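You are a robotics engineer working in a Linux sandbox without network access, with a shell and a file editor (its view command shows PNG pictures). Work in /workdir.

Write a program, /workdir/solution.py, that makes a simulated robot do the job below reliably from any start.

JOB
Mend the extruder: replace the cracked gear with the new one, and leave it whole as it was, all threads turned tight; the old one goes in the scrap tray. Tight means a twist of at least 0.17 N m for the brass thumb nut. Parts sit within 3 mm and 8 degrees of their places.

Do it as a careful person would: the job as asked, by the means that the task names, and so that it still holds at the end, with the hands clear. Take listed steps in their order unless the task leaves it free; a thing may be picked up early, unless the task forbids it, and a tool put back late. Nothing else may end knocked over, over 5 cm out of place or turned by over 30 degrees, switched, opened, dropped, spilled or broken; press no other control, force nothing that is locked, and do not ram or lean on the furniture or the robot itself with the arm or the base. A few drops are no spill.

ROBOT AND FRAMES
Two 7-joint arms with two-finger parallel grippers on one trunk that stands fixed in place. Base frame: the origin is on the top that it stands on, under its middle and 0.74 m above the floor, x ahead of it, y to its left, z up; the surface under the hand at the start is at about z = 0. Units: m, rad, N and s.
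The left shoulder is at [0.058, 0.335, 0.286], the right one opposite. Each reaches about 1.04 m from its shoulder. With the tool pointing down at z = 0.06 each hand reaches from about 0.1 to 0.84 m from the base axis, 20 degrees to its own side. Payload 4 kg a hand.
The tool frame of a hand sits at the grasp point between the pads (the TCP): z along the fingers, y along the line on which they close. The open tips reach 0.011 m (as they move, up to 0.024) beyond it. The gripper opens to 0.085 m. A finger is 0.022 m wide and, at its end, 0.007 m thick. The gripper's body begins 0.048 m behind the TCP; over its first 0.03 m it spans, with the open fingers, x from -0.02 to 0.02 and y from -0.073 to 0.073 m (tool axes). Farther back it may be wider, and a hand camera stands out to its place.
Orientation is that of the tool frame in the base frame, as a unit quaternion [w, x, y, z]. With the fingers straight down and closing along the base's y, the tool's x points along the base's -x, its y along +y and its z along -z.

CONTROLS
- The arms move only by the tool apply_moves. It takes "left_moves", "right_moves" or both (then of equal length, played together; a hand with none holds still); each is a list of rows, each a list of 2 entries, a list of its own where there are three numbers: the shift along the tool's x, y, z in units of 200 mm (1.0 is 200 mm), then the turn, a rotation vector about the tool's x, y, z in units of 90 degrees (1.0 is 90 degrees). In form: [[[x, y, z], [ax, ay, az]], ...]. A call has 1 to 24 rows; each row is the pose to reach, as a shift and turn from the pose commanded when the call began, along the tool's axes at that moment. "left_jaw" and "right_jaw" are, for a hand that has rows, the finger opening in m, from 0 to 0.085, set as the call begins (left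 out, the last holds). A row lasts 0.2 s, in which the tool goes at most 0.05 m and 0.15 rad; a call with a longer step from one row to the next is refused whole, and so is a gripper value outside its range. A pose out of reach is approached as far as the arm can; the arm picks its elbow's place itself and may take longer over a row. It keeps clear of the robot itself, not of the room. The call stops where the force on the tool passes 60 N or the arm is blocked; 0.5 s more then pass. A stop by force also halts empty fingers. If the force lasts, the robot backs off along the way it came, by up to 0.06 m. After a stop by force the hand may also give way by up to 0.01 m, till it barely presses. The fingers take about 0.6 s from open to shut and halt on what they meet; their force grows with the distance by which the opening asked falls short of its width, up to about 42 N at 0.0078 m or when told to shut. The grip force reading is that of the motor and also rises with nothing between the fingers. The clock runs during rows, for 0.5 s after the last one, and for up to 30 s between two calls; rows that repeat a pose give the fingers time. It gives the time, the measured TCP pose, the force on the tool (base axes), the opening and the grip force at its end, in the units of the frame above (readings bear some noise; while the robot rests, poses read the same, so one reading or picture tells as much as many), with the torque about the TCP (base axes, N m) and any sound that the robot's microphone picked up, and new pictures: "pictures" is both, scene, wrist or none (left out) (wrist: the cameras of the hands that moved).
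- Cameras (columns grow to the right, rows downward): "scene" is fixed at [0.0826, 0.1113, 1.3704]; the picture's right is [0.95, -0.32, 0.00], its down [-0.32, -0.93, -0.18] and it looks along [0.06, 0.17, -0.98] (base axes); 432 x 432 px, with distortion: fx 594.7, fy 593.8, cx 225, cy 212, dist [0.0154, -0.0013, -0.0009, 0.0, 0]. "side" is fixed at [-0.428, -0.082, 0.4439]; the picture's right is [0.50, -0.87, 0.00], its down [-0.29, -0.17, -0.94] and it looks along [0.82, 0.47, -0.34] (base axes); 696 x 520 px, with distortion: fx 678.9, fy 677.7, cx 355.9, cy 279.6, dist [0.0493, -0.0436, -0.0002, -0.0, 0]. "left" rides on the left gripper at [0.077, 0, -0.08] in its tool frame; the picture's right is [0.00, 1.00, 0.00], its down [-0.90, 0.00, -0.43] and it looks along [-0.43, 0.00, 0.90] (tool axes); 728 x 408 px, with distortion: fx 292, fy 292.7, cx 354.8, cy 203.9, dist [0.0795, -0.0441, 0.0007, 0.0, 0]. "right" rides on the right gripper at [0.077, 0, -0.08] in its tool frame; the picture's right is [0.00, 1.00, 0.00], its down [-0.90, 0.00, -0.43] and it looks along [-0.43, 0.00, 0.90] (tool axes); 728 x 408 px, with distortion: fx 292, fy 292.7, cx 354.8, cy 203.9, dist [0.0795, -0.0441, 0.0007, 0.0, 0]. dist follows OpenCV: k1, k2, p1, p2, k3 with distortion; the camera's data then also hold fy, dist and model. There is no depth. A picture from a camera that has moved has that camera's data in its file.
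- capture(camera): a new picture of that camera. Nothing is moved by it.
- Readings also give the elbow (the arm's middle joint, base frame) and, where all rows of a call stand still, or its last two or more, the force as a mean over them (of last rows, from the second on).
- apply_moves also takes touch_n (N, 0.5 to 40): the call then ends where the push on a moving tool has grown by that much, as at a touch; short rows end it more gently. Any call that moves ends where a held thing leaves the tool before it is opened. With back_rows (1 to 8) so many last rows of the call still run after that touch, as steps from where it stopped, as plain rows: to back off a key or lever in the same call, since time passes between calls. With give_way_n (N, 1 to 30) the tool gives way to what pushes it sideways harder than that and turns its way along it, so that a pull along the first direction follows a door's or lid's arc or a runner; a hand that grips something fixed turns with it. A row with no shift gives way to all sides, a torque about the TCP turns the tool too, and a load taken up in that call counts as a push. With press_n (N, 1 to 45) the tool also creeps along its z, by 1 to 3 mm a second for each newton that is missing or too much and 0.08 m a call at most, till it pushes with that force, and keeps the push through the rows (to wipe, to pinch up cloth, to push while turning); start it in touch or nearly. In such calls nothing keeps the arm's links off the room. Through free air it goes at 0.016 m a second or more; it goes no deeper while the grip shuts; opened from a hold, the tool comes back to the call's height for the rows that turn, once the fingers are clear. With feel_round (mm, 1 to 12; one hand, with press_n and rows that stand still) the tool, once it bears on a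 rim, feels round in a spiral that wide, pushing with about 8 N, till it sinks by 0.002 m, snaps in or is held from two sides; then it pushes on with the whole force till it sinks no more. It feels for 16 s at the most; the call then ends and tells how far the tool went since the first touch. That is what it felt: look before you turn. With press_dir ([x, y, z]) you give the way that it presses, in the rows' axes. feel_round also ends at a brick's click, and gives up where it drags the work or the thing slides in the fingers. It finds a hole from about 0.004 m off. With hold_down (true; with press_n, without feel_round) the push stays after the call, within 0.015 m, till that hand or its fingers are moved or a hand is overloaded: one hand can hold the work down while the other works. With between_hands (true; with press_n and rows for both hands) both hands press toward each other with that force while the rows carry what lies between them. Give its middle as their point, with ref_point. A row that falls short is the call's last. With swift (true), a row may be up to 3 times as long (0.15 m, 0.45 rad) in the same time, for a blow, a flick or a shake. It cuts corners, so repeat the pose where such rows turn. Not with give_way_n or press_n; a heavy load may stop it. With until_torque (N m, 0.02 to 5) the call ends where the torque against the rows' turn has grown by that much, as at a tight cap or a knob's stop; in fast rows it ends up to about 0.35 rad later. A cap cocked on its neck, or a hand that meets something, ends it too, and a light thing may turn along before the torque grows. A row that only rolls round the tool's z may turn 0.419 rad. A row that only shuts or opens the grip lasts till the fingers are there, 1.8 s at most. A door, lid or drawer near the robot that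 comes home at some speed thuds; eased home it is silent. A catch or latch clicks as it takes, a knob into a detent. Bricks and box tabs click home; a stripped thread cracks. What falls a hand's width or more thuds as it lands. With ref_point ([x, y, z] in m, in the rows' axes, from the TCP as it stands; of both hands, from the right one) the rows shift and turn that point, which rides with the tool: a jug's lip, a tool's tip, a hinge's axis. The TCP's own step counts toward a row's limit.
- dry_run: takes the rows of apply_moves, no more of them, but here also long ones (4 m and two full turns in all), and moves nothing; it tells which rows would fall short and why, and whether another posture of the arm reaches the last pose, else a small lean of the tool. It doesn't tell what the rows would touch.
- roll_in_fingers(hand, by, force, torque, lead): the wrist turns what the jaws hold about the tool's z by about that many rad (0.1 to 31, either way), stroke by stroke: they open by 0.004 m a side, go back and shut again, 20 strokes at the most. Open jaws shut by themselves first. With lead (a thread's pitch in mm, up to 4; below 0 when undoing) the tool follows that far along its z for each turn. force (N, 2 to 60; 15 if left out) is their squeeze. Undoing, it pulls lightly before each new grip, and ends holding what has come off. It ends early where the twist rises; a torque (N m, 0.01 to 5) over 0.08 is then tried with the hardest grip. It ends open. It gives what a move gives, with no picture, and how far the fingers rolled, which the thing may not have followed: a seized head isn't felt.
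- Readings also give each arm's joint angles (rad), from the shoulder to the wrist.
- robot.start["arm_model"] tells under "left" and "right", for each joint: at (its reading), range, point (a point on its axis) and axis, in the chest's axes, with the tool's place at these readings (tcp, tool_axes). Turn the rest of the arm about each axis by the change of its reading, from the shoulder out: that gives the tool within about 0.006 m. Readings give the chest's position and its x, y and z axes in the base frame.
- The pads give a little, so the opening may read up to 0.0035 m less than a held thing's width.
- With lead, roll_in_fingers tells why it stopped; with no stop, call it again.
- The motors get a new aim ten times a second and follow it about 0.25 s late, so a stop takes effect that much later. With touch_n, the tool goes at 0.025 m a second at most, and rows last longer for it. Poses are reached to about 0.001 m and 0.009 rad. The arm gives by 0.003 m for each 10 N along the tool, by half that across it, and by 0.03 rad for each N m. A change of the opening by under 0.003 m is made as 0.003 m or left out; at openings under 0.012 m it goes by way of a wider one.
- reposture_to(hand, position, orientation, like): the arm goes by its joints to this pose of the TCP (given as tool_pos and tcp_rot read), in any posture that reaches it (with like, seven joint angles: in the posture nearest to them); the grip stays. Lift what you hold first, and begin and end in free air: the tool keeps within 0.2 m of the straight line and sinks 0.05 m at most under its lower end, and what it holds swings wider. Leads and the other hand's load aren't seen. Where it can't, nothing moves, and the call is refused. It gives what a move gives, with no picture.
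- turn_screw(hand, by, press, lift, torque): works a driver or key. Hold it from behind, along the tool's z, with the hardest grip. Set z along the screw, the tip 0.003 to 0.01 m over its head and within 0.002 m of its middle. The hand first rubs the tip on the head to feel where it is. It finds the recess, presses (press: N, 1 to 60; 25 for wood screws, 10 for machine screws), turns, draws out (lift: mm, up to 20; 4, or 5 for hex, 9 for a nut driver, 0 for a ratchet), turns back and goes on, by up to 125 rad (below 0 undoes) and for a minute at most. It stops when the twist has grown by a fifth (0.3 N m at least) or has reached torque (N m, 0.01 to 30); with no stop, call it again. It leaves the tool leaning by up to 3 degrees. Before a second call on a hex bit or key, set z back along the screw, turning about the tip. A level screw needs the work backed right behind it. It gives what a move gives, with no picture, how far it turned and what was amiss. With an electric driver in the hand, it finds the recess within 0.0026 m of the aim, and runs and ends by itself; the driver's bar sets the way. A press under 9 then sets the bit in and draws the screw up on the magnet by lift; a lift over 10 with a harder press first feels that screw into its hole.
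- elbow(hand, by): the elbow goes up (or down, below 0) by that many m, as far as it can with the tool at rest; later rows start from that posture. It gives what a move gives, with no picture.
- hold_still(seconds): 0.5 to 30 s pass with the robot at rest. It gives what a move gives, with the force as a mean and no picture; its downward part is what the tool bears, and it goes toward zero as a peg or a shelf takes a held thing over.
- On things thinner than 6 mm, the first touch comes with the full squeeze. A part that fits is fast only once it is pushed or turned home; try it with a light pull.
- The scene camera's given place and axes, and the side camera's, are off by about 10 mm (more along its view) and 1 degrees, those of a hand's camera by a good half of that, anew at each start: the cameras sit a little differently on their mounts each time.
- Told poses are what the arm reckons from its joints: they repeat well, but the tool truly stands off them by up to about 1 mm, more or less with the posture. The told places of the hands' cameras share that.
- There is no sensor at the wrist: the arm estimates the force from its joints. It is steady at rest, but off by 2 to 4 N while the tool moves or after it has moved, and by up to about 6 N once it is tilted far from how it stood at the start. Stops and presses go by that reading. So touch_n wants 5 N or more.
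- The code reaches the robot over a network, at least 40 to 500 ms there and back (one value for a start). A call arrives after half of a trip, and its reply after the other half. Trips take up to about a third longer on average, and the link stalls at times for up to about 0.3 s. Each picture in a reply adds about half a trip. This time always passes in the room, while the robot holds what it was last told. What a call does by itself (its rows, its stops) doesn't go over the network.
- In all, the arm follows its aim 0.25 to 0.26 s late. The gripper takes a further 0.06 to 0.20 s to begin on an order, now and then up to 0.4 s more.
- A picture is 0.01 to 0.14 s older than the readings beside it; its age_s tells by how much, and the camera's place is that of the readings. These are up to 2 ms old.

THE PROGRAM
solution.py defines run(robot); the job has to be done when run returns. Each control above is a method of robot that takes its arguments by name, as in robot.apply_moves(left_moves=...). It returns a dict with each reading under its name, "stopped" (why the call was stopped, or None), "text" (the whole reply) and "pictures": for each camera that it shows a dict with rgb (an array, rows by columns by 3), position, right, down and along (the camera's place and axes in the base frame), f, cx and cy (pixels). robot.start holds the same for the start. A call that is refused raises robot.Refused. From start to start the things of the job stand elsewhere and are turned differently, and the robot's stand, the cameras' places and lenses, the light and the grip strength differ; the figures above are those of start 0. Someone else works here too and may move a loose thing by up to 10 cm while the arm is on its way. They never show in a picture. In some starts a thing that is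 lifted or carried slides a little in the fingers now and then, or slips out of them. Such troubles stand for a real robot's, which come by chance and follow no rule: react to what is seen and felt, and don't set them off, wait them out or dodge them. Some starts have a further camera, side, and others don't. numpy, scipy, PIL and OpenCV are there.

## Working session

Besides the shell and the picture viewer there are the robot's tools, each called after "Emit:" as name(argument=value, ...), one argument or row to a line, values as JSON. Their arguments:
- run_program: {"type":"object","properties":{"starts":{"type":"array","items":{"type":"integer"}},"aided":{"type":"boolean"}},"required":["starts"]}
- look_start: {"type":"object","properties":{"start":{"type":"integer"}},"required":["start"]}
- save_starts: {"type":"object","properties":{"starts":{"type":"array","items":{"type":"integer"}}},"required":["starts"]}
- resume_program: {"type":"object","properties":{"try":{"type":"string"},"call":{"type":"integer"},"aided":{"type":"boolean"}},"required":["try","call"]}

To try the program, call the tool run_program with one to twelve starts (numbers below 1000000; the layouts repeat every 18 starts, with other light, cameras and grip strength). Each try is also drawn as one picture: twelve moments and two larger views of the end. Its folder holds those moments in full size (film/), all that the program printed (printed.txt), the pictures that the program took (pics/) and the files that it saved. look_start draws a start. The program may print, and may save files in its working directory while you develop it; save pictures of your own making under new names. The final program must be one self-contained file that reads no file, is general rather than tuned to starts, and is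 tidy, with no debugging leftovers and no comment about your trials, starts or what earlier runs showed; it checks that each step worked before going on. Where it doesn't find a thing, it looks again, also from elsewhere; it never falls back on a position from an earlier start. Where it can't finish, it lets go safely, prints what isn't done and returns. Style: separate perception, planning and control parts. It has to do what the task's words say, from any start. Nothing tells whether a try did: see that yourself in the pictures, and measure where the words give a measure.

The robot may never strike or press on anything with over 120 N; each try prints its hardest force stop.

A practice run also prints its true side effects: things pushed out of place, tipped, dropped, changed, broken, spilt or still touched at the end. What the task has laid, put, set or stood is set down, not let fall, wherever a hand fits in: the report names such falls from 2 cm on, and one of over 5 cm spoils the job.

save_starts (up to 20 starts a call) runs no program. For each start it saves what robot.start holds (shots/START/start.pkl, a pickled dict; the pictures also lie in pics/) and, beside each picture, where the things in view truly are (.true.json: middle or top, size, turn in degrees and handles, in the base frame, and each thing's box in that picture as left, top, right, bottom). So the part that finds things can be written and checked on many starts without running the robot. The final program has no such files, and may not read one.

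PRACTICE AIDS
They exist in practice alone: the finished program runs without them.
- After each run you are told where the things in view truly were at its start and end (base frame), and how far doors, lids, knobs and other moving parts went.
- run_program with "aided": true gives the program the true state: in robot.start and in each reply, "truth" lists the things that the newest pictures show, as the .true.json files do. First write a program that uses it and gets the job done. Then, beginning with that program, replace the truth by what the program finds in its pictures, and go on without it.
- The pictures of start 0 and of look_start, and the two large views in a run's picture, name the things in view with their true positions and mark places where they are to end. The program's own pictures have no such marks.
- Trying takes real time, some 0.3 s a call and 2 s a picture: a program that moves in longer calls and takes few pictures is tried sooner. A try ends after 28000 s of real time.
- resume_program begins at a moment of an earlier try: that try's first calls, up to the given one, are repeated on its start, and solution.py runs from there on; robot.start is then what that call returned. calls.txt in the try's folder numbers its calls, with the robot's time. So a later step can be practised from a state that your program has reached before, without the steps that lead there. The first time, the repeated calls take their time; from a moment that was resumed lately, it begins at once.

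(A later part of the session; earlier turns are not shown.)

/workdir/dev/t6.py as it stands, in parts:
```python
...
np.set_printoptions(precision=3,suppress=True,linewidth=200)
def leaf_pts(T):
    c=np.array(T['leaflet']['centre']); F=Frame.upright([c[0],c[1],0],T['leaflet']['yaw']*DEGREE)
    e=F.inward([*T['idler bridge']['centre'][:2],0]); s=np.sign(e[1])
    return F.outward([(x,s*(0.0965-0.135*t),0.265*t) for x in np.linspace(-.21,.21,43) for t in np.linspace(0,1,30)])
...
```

View /workdir/pics/m1.png

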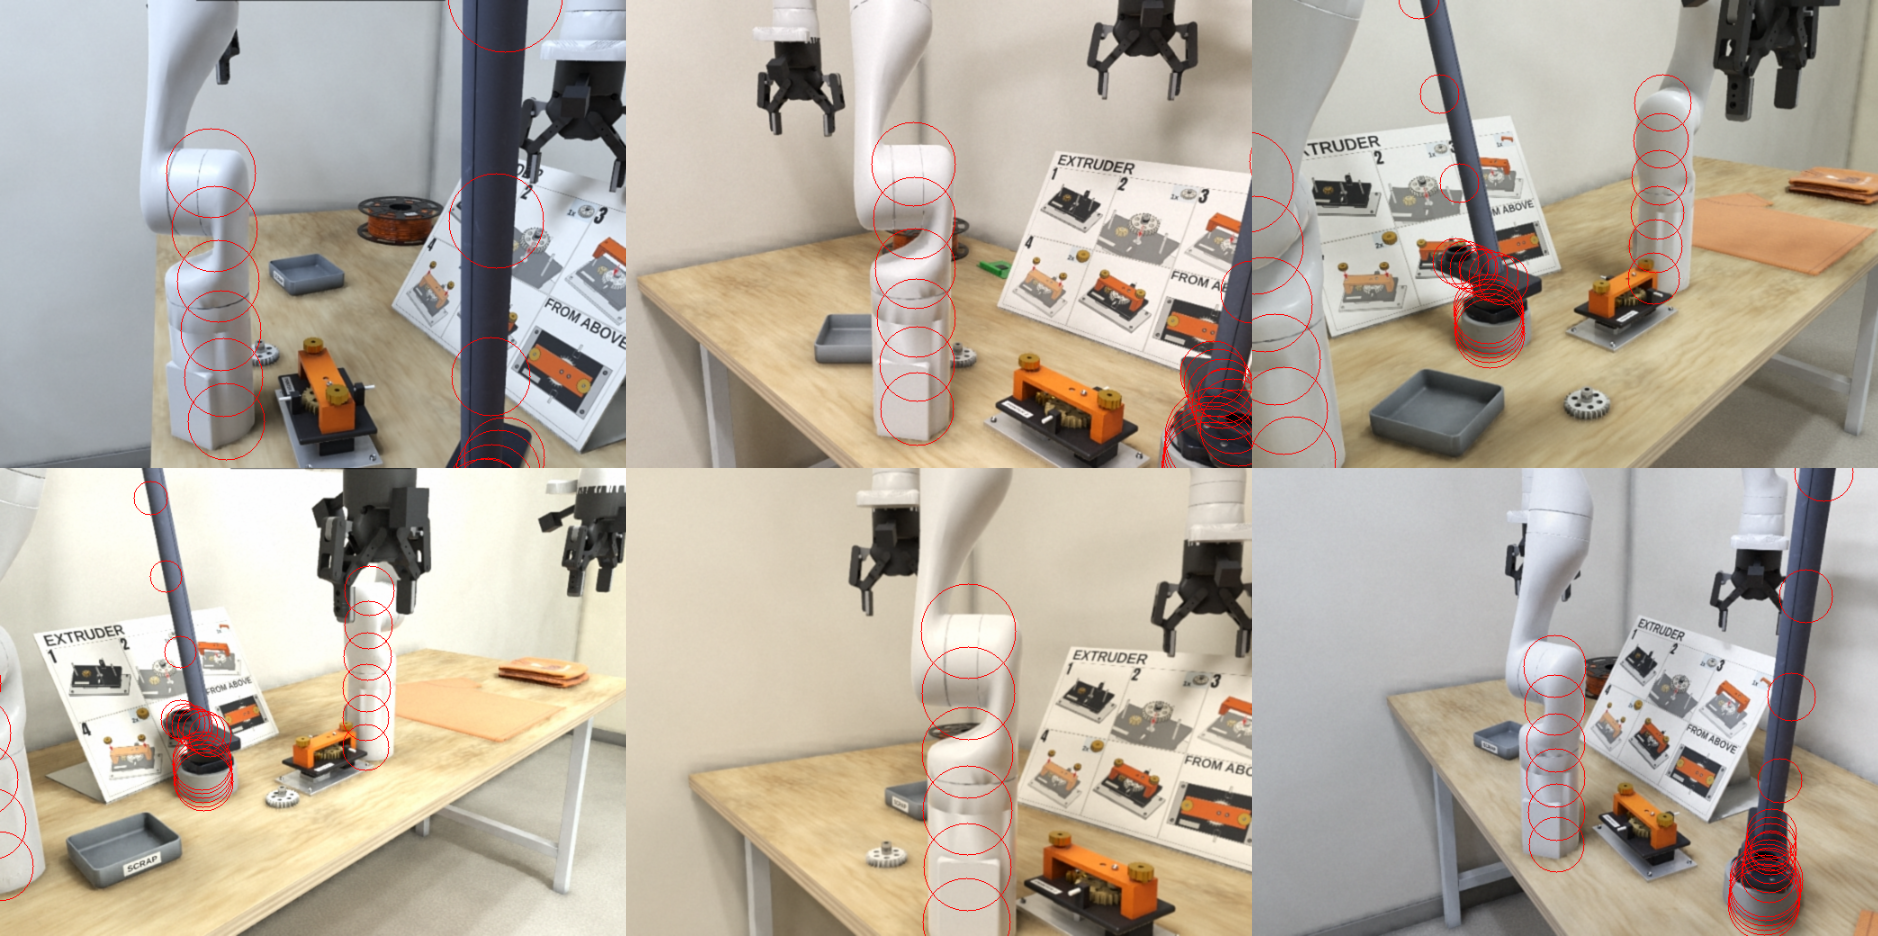

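```bash
cd /workdir/dev; sed -i "s/^def leaf_pts(T):/def leaf_pts(T):\n    if 'leaflet' not in T: return np.array([[9,9,9.]])/" t6.py; timeout 560 python -u t6.py 2 3 4 5 6 7 8 9 10 11 12 13 14 16 17 | grep -v "^   park thumb.*gap 0.1" 
```

```text
start 2
  nut -0.056 lean 25 -13..115 (128) pace 5.8 leaf gap 15.086
   park thumb nut [0.248 0.041] d 0.18 yaw 108 leaf gap 15.147
  nut 0.056 lean 0 -95..1 (96) pace 2.5 leaf gap 15.124
   park thumb nut [0.228 0.161] d 0.12 yaw 146 leaf gap 15.125
  bridge right lean 0 yaws [93.] cost 0.6
   park idler bridge [0.228 0.261] d 0.16 yaw -45 leaf gap 15.059
  shaft right lean 0 yaws [70.] cost 0.3 | direct right lean 30 yaws [25. 72.] cost 2.9 | tray left lean 20 yaws [-235.] cost 2.5
  new right lean 10 yaws [151.  40.] cost 1.3 | alone right lean 10 yaws [151.] cost 1.2 1.0s
start 3
  nut -0.056 lean 5 165..261 (96) pace 4.8 leaf gap 0.210
   park thumb nut [0.19  0.107] d 0.13 yaw -2 leaf gap 0.067
  nut 0.056 lean 0 -26..170 (196) pace 1.7 leaf gap 0.183
   park thumb nut [0.25  0.147] d 0.18 yaw -7 leaf gap 0.074
  bridge right lean 0 yaws [226.] cost 0.2
   park idler bridge [0.33  0.187] d 0.26 yaw 90 leaf gap 0.079
  shaft right lean 0 yaws [59.] cost 0.1 | direct right lean 30 yaws [ -1. -53.] cost 3.9 | tray right lean 30 yaws [-53.] cost 3.9
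  new right lean 0 yaws [73. 59.] cost 0.1 | alone right lean 0 yaws [73.] cost 0.0 0.9s
start 4
  nut -0.056 lean 20 -99..1 (100) pace 5.8 leaf gap 0.198
  nut 0.056 lean 0 -50..146 (196) pace 1.7 leaf gap 0.257
  bridge right lean 0 yaws [223.] cost 0.3
   park idler bridge [0.185 0.   ] d 0.22 yaw 45 leaf gap 0.067
  shaft right lean 0 yaws [-19.] cost 0.1 | direct right lean 20 yaws [-19. -71.] cost 1.7 | tray right lean 20 yaws [-71.] cost 1.7
  new right lean 0 yaws [ 67. -19.] cost 0.2 | alone right lean 0 yaws [67.] cost 0.2 0.9s
start 5
  nut -0.056 lean 5 -103..-3 (100) pace 4.7 leaf gap 0.084
  nut 0.056 lean 0 -15..181 (196) pace 1.7 leaf gap 0.108
   park thumb nut [0.329 0.312] d 0.21 yaw 142 leaf gap 0.036
  bridge right lean 0 yaws [220.] cost 0.1
   park idler bridge [-0.071  0.152] d 0.23 yaw 75 leaf gap 0.185
  shaft right lean 0 yaws [216.] cost 0.1 | direct right lean -20 yaws [21. 68.] cost 2.2 | tray left lean 0 yaws [17.] cost 0.0
  new right lean 0 yaws [ 72. 216.] cost 0.1 | alone right lean 0 yaws [72.] cost 0.0 0.8s
start 6
  nut -0.056 lean 0 -95..73 (168) pace 1.9 leaf gap 0.196
   park thumb nut [-0.054  0.197] d 0.13 yaw -33 leaf gap 0.282
  nut 0.056 lean 10 2..118 (116) pace 4.9 leaf gap 0.205
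   park thumb nut [-0.114  0.117] d 0.18 yaw 66 leaf gap 0.307
  bridge right lean 0 yaws [47.] cost 0.0
   park idler bridge [-0.174  0.077] d 0.25 yaw 270 leaf gap 0.343
  shaft right lean 0 yaws [90.] cost 0.0 | direct right lean 10 yaws [ 60. -94.] cost 3.2 | tray left lean 10 yaws [-41.] cost 3.1
  new right lean 10 yaws [-23.  30.] cost 2.6 | alone right lean 10 yaws [-23.] cost 2.6 0.9s
start 7
  nut -0.056 lean 20 26..94 (68) pace 6.8 leaf gap 15.094
   park thumb nut [0.208 0.19 ] d 0.12 yaw -61 leaf gap 15.155
  nut 0.056 lean 15 -76..-40 (36) pace 8.7 leaf gap 15.120
   park thumb nut [0.208 0.27 ] d 0.14 yaw -59 leaf gap 15.095
  bridge right lean 0 yaws [-83.] cost 2.1
   park idler bridge [0.228 0.05 ] d 0.20 yaw 75 leaf gap 15.182
  shaft right lean 10 yaws [-3.] cost 0.7 | direct right lean 30 yaws [-3. 80.] cost 4.7 | tray left lean 20 yaws [-203.] cost 4.2
   park gear [ 0.145 -0.063] d 0.07 yaw 57 leaf gap 15.254
  new right lean 20 yaws [ 6. -3.] cost 3.7 | alone left lean 20 yaws [-1.] cost 3.7 0.9s
start 8
  nut -0.056 lean 0 -98..86 (184) pace 1.8 leaf gap 0.198
   park thumb nut [0.258 0.227] d 0.16 yaw 25 leaf gap 0.096
  nut 0.056 lean 0 -50..146 (196) pace 1.7 leaf gap 0.205
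   park thumb nut [0.158 0.087] d 0.12 yaw 122 leaf gap 0.091
  bridge right lean 0 yaws [43.] cost 0.0
   park idler bridge [0.338 0.267] d 0.25 yaw 75 leaf gap 0.073
  shaft right lean 0 yaws [56.] cost 0.0 | direct left lean 20 yaws [-63. -65.] cost 2.0 | tray left lean 0 yaws [25.] cost 0.0
  new right lean 0 yaws [73. 56.] cost 0.3 | alone right lean 0 yaws [73.] cost 0.3 0.9s
start 9
  nut -0.056 lean 0 -97..3 (100) pace 2.4 leaf gap 0.231
  nut 0.056 lean 0 -24..172 (196) pace 1.7 leaf gap 0.244
  bridge right lean 0 yaws [42.] cost 0.2
   park idler bridge [0.268 0.2  ] d 0.18 yaw 75 leaf gap 0.097
  shaft right lean 0 yaws [43.] cost 0.0 | direct left lean 30 yaws [ -36. -135.] cost 3.3 | tray left lean 10 yaws [-60.] cost 0.9
  new right lean 30 yaws [-72. -32.] cost 2.6 | alone left lean 20 yaws [-23.] cost 1.6 0.9s
start 10
  nut -0.056 lean 0 -80..56 (136) pace 2.1 leaf gap 0.176
  nut 0.056 lean 0 92..264 (172) pace 1.8 leaf gap 0.176
   park thumb nut [0.276 0.221] d 0.16 yaw -6 leaf gap 0.089
  bridge right lean 20 yaws [220.] cost 2.0
   park idler bridge [0.356 0.301] d 0.26 yaw 195 leaf gap 0.120
  shaft right lean 10 yaws [-65.] cost 1.4 | direct left lean 20 yaws [-85. -85.] cost 2.3 | tray left lean 10 yaws [-70.] cost 0.8
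  new right lean 20 yaws [-76. -35.] cost 1.5 | alone right lean -10 yaws [74.] cost 1.1 0.9s
start 11
  nut -0.056 lean -30 58..154 (96) pace 6.7 leaf gap 0.178
  nut 0.056 lean 10 -66..2 (68) pace 5.9 leaf gap 0.159
   park thumb nut [0.301 0.152] d 0.20 yaw 108 leaf gap 0.076
  bridge right lean 0 yaws [42.] cost 2.2
   park idler bridge [0.361 0.212] d 0.26 yaw 120 leaf gap 0.106
  shaft right lean 10 yaws [-49.] cost 1.1 | direct left lean 20 yaws [ -61. -104.] cost 2.4 | tray left lean 10 yaws [-134.] cost 0.7
  new right lean 10 yaws [-48. -49.] cost 1.1 | alone right lean -10 yaws [87.] cost 0.6 0.9s
start 12
  nut -0.056 lean 0 -97..75 (172) pace 1.8 leaf gap 0.127
   park thumb nut [0.225 0.263] d 0.16 yaw 179 leaf gap 0.066
  nut 0.056 lean 0 -28..168 (196) pace 1.7 leaf gap 0.141
   park thumb nut [ 0.185 -0.017] d 0.22 yaw 113 leaf gap 0.040
  bridge right lean 0 yaws [44.] cost 0.0
   park idler bridge [0.265 0.323] d 0.23 yaw 165 leaf gap 0.086
  shaft right lean 0 yaws [43.] cost 0.0 | direct left lean 30 yaws [ -53. -104.] cost 4.6 | tray left lean 20 yaws [-104.] cost 3.2
   park gear [0.143 0.06 ] d 0.32 yaw 3 leaf gap 0.009
  new right lean -20 yaws [71. 28.] cost 2.0 | alone left lean 10 yaws [-27.] cost 0.9 0.9s
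start 13
  nut -0.056 lean 10 -95..-19 (76) pace 5.6 leaf gap 0.105
   park thumb nut [0.187 0.266] d 0.16 yaw 33 leaf gap 0.080
  nut 0.056 lean 0 18..170 (152) pace 1.9 leaf gap 0.133
   park thumb nut [0.247 0.266] d 0.21 yaw 118 leaf gap 0.052
  bridge right lean 0 yaws [227.] cost 0.1
   park idler bridge [-0.093  0.126] d 0.16 yaw 75 leaf gap 0.209
  shaft right lean 0 yaws [30.] cost 0.0 | direct right lean 30 yaws [ 15. -88.] cost 3.1 | tray right lean 30 yaws [-88.] cost 2.9
  new right lean -10 yaws [ 72. 180.] cost 0.6 | alone right lean -10 yaws [72.] cost 0.6 0.8s
start 14
  nut -0.056 lean 0 -95..21 (116) pace 2.2 leaf gap 0.226
   park thumb nut [0.231 0.161] d 0.13 yaw 86 leaf gap 0.093
  nut 0.056 lean -30 185..221 (36) pace 10.5 leaf gap 0.235
  bridge right lean -10 yaws [42.] cost 2.9
   park idler bridge [0.191 0.061] d 0.18 yaw 105 leaf gap 0.072
  shaft right lean 0 yaws [-20.] cost 1.2 | direct left lean 30 yaws [-23. -50.] cost 3.3 | tray left lean 0 yaws [25.] cost 0.0
  new right lean 20 yaws [-26.  10.] cost 1.8 | alone right lean 10 yaws [-26.] cost 1.2 0.9s
start 16
  nut -0.056 lean 10 -96..-12 (84) pace 5.4 leaf gap 0.214
   park thumb nut [0.182 0.09 ] d 0.13 yaw 29 leaf gap 0.091
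  nut 0.056 lean 0 16..212 (196) pace 1.7 leaf gap 0.232
  bridge right lean 0 yaws [226.] cost 0.1
   park idler bridge [0.262 0.23 ] d 0.19 yaw 150 leaf gap 0.166
  shaft right lean 0 yaws [28.] cost 0.0 | direct left lean 20 yaws [-39. -43.] cost 2.2 | tray left lean 10 yaws [-43.] cost 0.7
  new right lean -10 yaws [71. 28.] cost 0.6 | alone right lean -10 yaws [71.] cost 0.6 1.0s
start 17
  nut -0.056 lean 20 -9..51 (60) pace 7.1 leaf gap 0.065
   park thumb nut [0.33  0.316] d 0.23 yaw 202 leaf gap 0.036
  nut 0.056 lean 0 -9..187 (196) pace 1.7 leaf gap 0.079
   park thumb nut [0.25  0.276] d 0.14 yaw 58 leaf gap 0.048
  bridge right lean 10 yaws [219.] cost 0.6
   park idler bridge [-0.03   0.136] d 0.17 yaw -30 leaf gap 0.076
  shaft right lean 0 yaws [23.] cost 0.4 | direct left lean -20 yaws [85. 26.] cost 3.0 | tray left lean 0 yaws [11.] cost 0.0
  new right lean 20 yaws [-58. 218.] cost 1.8 | alone right lean 20 yaws [-58.] cost 1.6 0.9s
```

View /workdir/pics/m1.png

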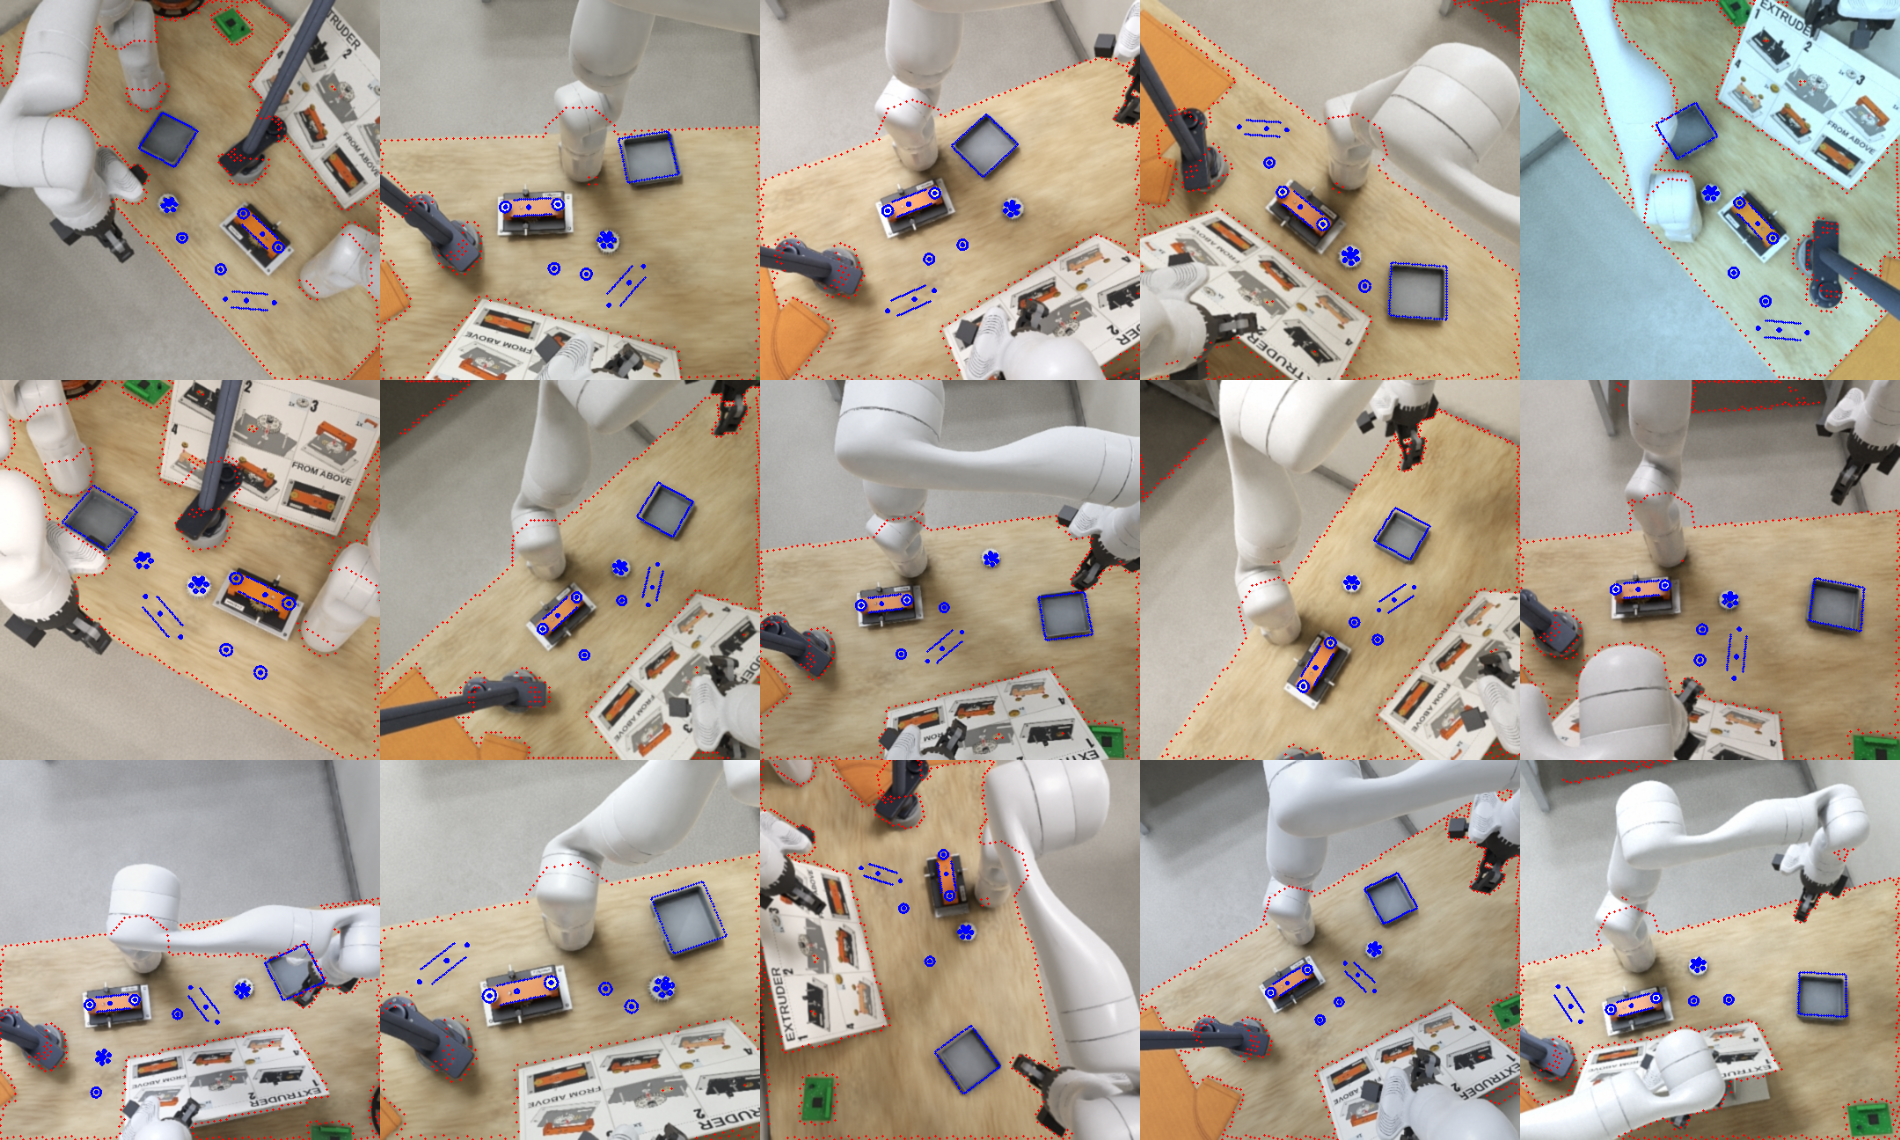

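```bash
cd /workdir && ls && cat build.sh && wc -l src/*.py dev/*.py && cat src/p1_geometry.py src/p2_parts.py
```

```text
build.sh
dev
pics
runs
shots
solution.py
src
start0
#!/bin/bash
# build.sh [dev]
cd /workdir; cat src/p*.py > solution.py
[ "$1" = dev ] && cat dev/shim.py >> solution.py
[ -n "$2" ] && cat "$2" >> solution.py
python -c "import ast;ast.parse(open('/workdir/solution.py').read())" && wc -l solution.py
   128 src/p1_geometry.py
    89 src/p2_parts.py
   291 src/p3_perception.py
   328 src/p4_planning.py
   163 src/p5_arm.py
   685 src/p6_job.py
    67 dev/base.py
    17 dev/col.py
     7 dev/dump.py
    28 dev/e1.py
    23 dev/e10.py
    24 dev/e11.py
    34 dev/e2.py
    21 dev/e3.py
    10 dev/e4.py
    25 dev/e5.py
    16 dev/e6.py
    10 dev/e7.py
    22 dev/e8.py
    37 dev/e9.py
    71 dev/fit0.py
    19 dev/meas.py
    32 dev/mod.py
    11 dev/mont.py
    83 dev/shim.py
    14 dev/t1.py
    12 dev/t2.py
    13 dev/t3.py
    34 dev/t4.py
    12 dev/t5.py
    42 dev/t6.py
    19 dev/util.py
  2387 total
"""Mend the extruder: exchange its cracked gear for the new one.

The file has four parts: geometry, perception, planning and control.
Lengths are in metres, angles in radians, places in the robot's base frame.
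"""
import itertools
import re
from dataclasses import dataclass, field, replace

import cv2
import numpy as np
from scipy import ndimage
from scipy.spatial.transform import Rotation


class Trouble(Exception):
    """A step did not work."""


# =============================================================================
# Geometry
# =============================================================================

UP = np.array([0.0, 0.0, 1.0])
DEGREE = np.pi / 180
FULL_TURN = 2 * np.pi


def heading(angle):
    return np.array([np.cos(angle), np.sin(angle), 0.0])


def bearing(vector):
    return float(np.arctan2(vector[1], vector[0]))


def level_distance(a, b):
    return float(np.hypot(a[0] - b[0], a[1] - b[1]))


def wrap(angle, period=FULL_TURN):
    return (angle + period / 2) % period - period / 2


def turn(vector):
    return Rotation.from_rotvec(vector).as_matrix()


def turn_z(angle):
    return turn(angle * UP)


def turn_vector(matrix):
    return Rotation.from_matrix(matrix).as_rotvec()


def ramp(value, low, high):
    return np.clip((value - low) / (high - low), 0, 1)


@dataclass(frozen=True)
class Frame:
    """A place with three axes, the columns of `axes`."""
    origin: np.ndarray
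    axes: np.ndarray

    @staticmethod
    def upright(origin, yaw=0.0):
        return Frame(np.array(origin, float), turn_z(yaw))

    @property
    def yaw(self):
        return bearing(self.axes[:, 0])

    @property
    def tilt(self):
        return float(np.arccos(np.clip(self.axes[2, 2], -1, 1)))

    def outward(self, points):
        return np.asarray(points) @ self.axes.T + self.origin

    def inward(self, points):
        return (np.asarray(points) - self.origin) @ self.axes

    def carry(self, local):
        return Frame(self.outward(local.origin), self.axes @ local.axes)

    def relate(self, other):
        return Frame(self.inward(other.origin), self.axes.T @ other.axes)

    def inverse(self):
        return Frame(-self.origin @ self.axes, self.axes.T)

    def shifted(self, shift):
        return Frame(self.origin + shift, self.axes)

    def nudged(self, change):
        """Shifted and turned along and about its own axes."""
        return self.carry(Frame(np.asarray(change[:3]), turn(change[3:])))


# A line is a list of rows: a point on it, then its direction there.

def ring(radius, z, count, centre=(0.0, 0.0), phase=0.0):
    angle = phase + np.arange(count) * FULL_TURN / count
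    cos, sin = np.cos(angle), np.sin(angle)
    return np.c_[centre[0] + radius * cos, centre[1] + radius * sin, np.full(count, z), -sin, cos, 0 * sin]


def stretch(start, end, z, count):
    start, step = np.r_[start, z], np.r_[np.subtract(end, start), 0]
    share = (np.arange(count)[:, None] + 0.5) / count
    return np.c_[start + share * step, np.tile(step / np.linalg.norm(step), (count, 1))]


def outline(half_x, half_y, z, count_x, count_y):
    return np.vstack([stretch((-half_x, y), (half_x, y), z, count_x) for y in (-half_y, half_y)]
                     + [stretch((x, -half_y), (x, half_y), z, count_y) for x in (-half_x, half_x)])


def spots(centres, radius, z):
    return np.vstack([ring(radius, z, 6, centre) for centre in centres])


def lifted(line, x, z):
    return line + [x, 0, z, 0, 0, 0]


# =============================================================================
# The parts. Each has its origin in the middle of its underside.
# =============================================================================

@dataclass(frozen=True, eq=False)
class Part:
    name: str
    size: tuple             # length, width, height
    period: float           # the turn after which it looks the same; 0 if round
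    tones: tuple            # (tone, points that have it)
    surround: np.ndarray    # points that show the table when it stands there
    rims: np.ndarray        # edges that stand out in a picture
    doubt: float = 0.45     # a search's score under which it isn't there
    width: float = 0.0      # where the fingers take it
    tip_height: float = 0.0  # of the fingertips over its underside

    @property
    def radius(self):
        length, width, _ = self.size
        return length / 2 if length == width else float(np.hypot(length, width) / 2)


PITCH = 0.0008
STUD_X = (-0.056, 0.056)
STUD_TOP = 0.082
SHAFT_X = 0.008
SHAFT_TOP = 0.071
SCREW_X = 0.0255
PLATE_TOP = 0.038
BRIDGE_TOP = 0.072
NUT_LOOSE = 0.076
GEAR_SEAT = 0.039
TOOTH = FULL_TURN / 26
TRAY_FLOOR = 0.004

NUT = Part(
    "thumb nut", (0.0238, 0.0238, 0.014), 0.0,
    tones=(("brass", np.vstack([ring(0.0055, 0.014, 8), ring(0.0095, 0.014, 12)])),
           ("pit", spots([(0, 0)], 0.0013, 0.014))),
    surround=ring(0.021, 0.007, 16),
    rims=np.vstack([ring(0.0117, 0.014, 36), ring(0.00265, 0.014, 20)]),
    width=0.024, tip_height=0.0035)

GEAR_HOLES = ring(0.0155, 0.010, 6)[:, :2]
GEAR_WEB = np.vstack([ring(0.0155, 0.010, 6, phase=30 * DEGREE), ring(0.0215, 0.010, 18)])
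GEAR = Part(
    "gear", (0.056, 0.056, 0.026), 60 * DEGREE,
    tones=(("pit", spots(GEAR_HOLES, 0.002, 0.010)), ("plain", GEAR_WEB)),
    surround=ring(0.038, 0.005, 20),
    rims=np.vstack([ring(0.0037, 0.010, 14, hole) for hole in GEAR_HOLES]
                   + [ring(0.007, 0.026, 24), ring(0.003, 0.026, 14)]),
    width=0.014, tip_height=0.0145)
NEW_GEAR = replace(GEAR, name="new gear", tones=GEAR.tones + (("grey", GEAR_WEB),))
OLD_GEAR = replace(GEAR, name="cracked gear", tones=GEAR.tones + (("tan", GEAR_WEB),))

BRIDGE_FACE = np.vstack([stretch((-0.042, y), (0.042, y), 0.034, 10) for y in (-0.014, -0.007, 0.007, 0.014)])
BRIDGE_RIMS = np.vstack([stretch((-0.042, y), (0.042, y), 0.034, 20) for y in (-0.018, 0.018)]
                        + [ring(0.0033, 0.034, 16, (SHAFT_X, 0))])
BRIDGE_ENDS = [(x, 0) for x in STUD_X]
BRIDGE = Part(
    "idler bridge", (0.126, 0.036, 0.034), FULL_TURN,
    tones=(("orange", np.vstack([BRIDGE_FACE, spots(BRIDGE_ENDS, 0.006, 0.034)])),
           ("pit", spots(BRIDGE_ENDS, 0.0015, 0.034))),
    surround=outline(0.082, 0.037, 0.017, 8, 3),
    rims=np.vstack([BRIDGE_RIMS] + [ring(0.0029, 0.034, 20, end) for end in BRIDGE_ENDS]),
    width=0.036, tip_height=0.0195)

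EXTRUDER = Part(
    "extruder", (0.17, 0.12, 0.086), FULL_TURN,
    tones=(("orange", lifted(BRIDGE_FACE, 0, PLATE_TOP)),
           ("brass", lifted(NUT.tones[0][1], STUD_X[0], BRIDGE_TOP)),
           ("brass", lifted(NUT.tones[0][1], STUD_X[1], BRIDGE_TOP)),
           ("dark", np.vstack([stretch((-0.01, y), (0.06, y), PLATE_TOP, 8) for y in (-0.035, 0.035)]))),
    surround=outline(0.11, 0.078, 0.01, 10, 6),
    rims=np.vstack([lifted(BRIDGE_RIMS, 0, PLATE_TOP)] + [lifted(NUT.rims, x, 0.071) for x in STUD_X]),
    doubt=0.15)

TRAY = Part(
    "scrap tray", (0.12, 0.11, 0.03), np.pi,
    tones=(("slate", outline(0.054, 0.049, 0.03, 8, 8)), ("slate", outline(0.03, 0.025, 0.02, 3, 3))),
    surround=outline(0.076, 0.071, 0.015, 8, 8),
    rims=outline(0.06, 0.055, 0.03, 20, 20), doubt=0.7)


def fingertip(opening):
    """How far the fingertips reach beyond the grasp point."""
    return np.sqrt(0.057 ** 2 - (opening / 2 - 0.0053) ** 2) - 0.0322
```

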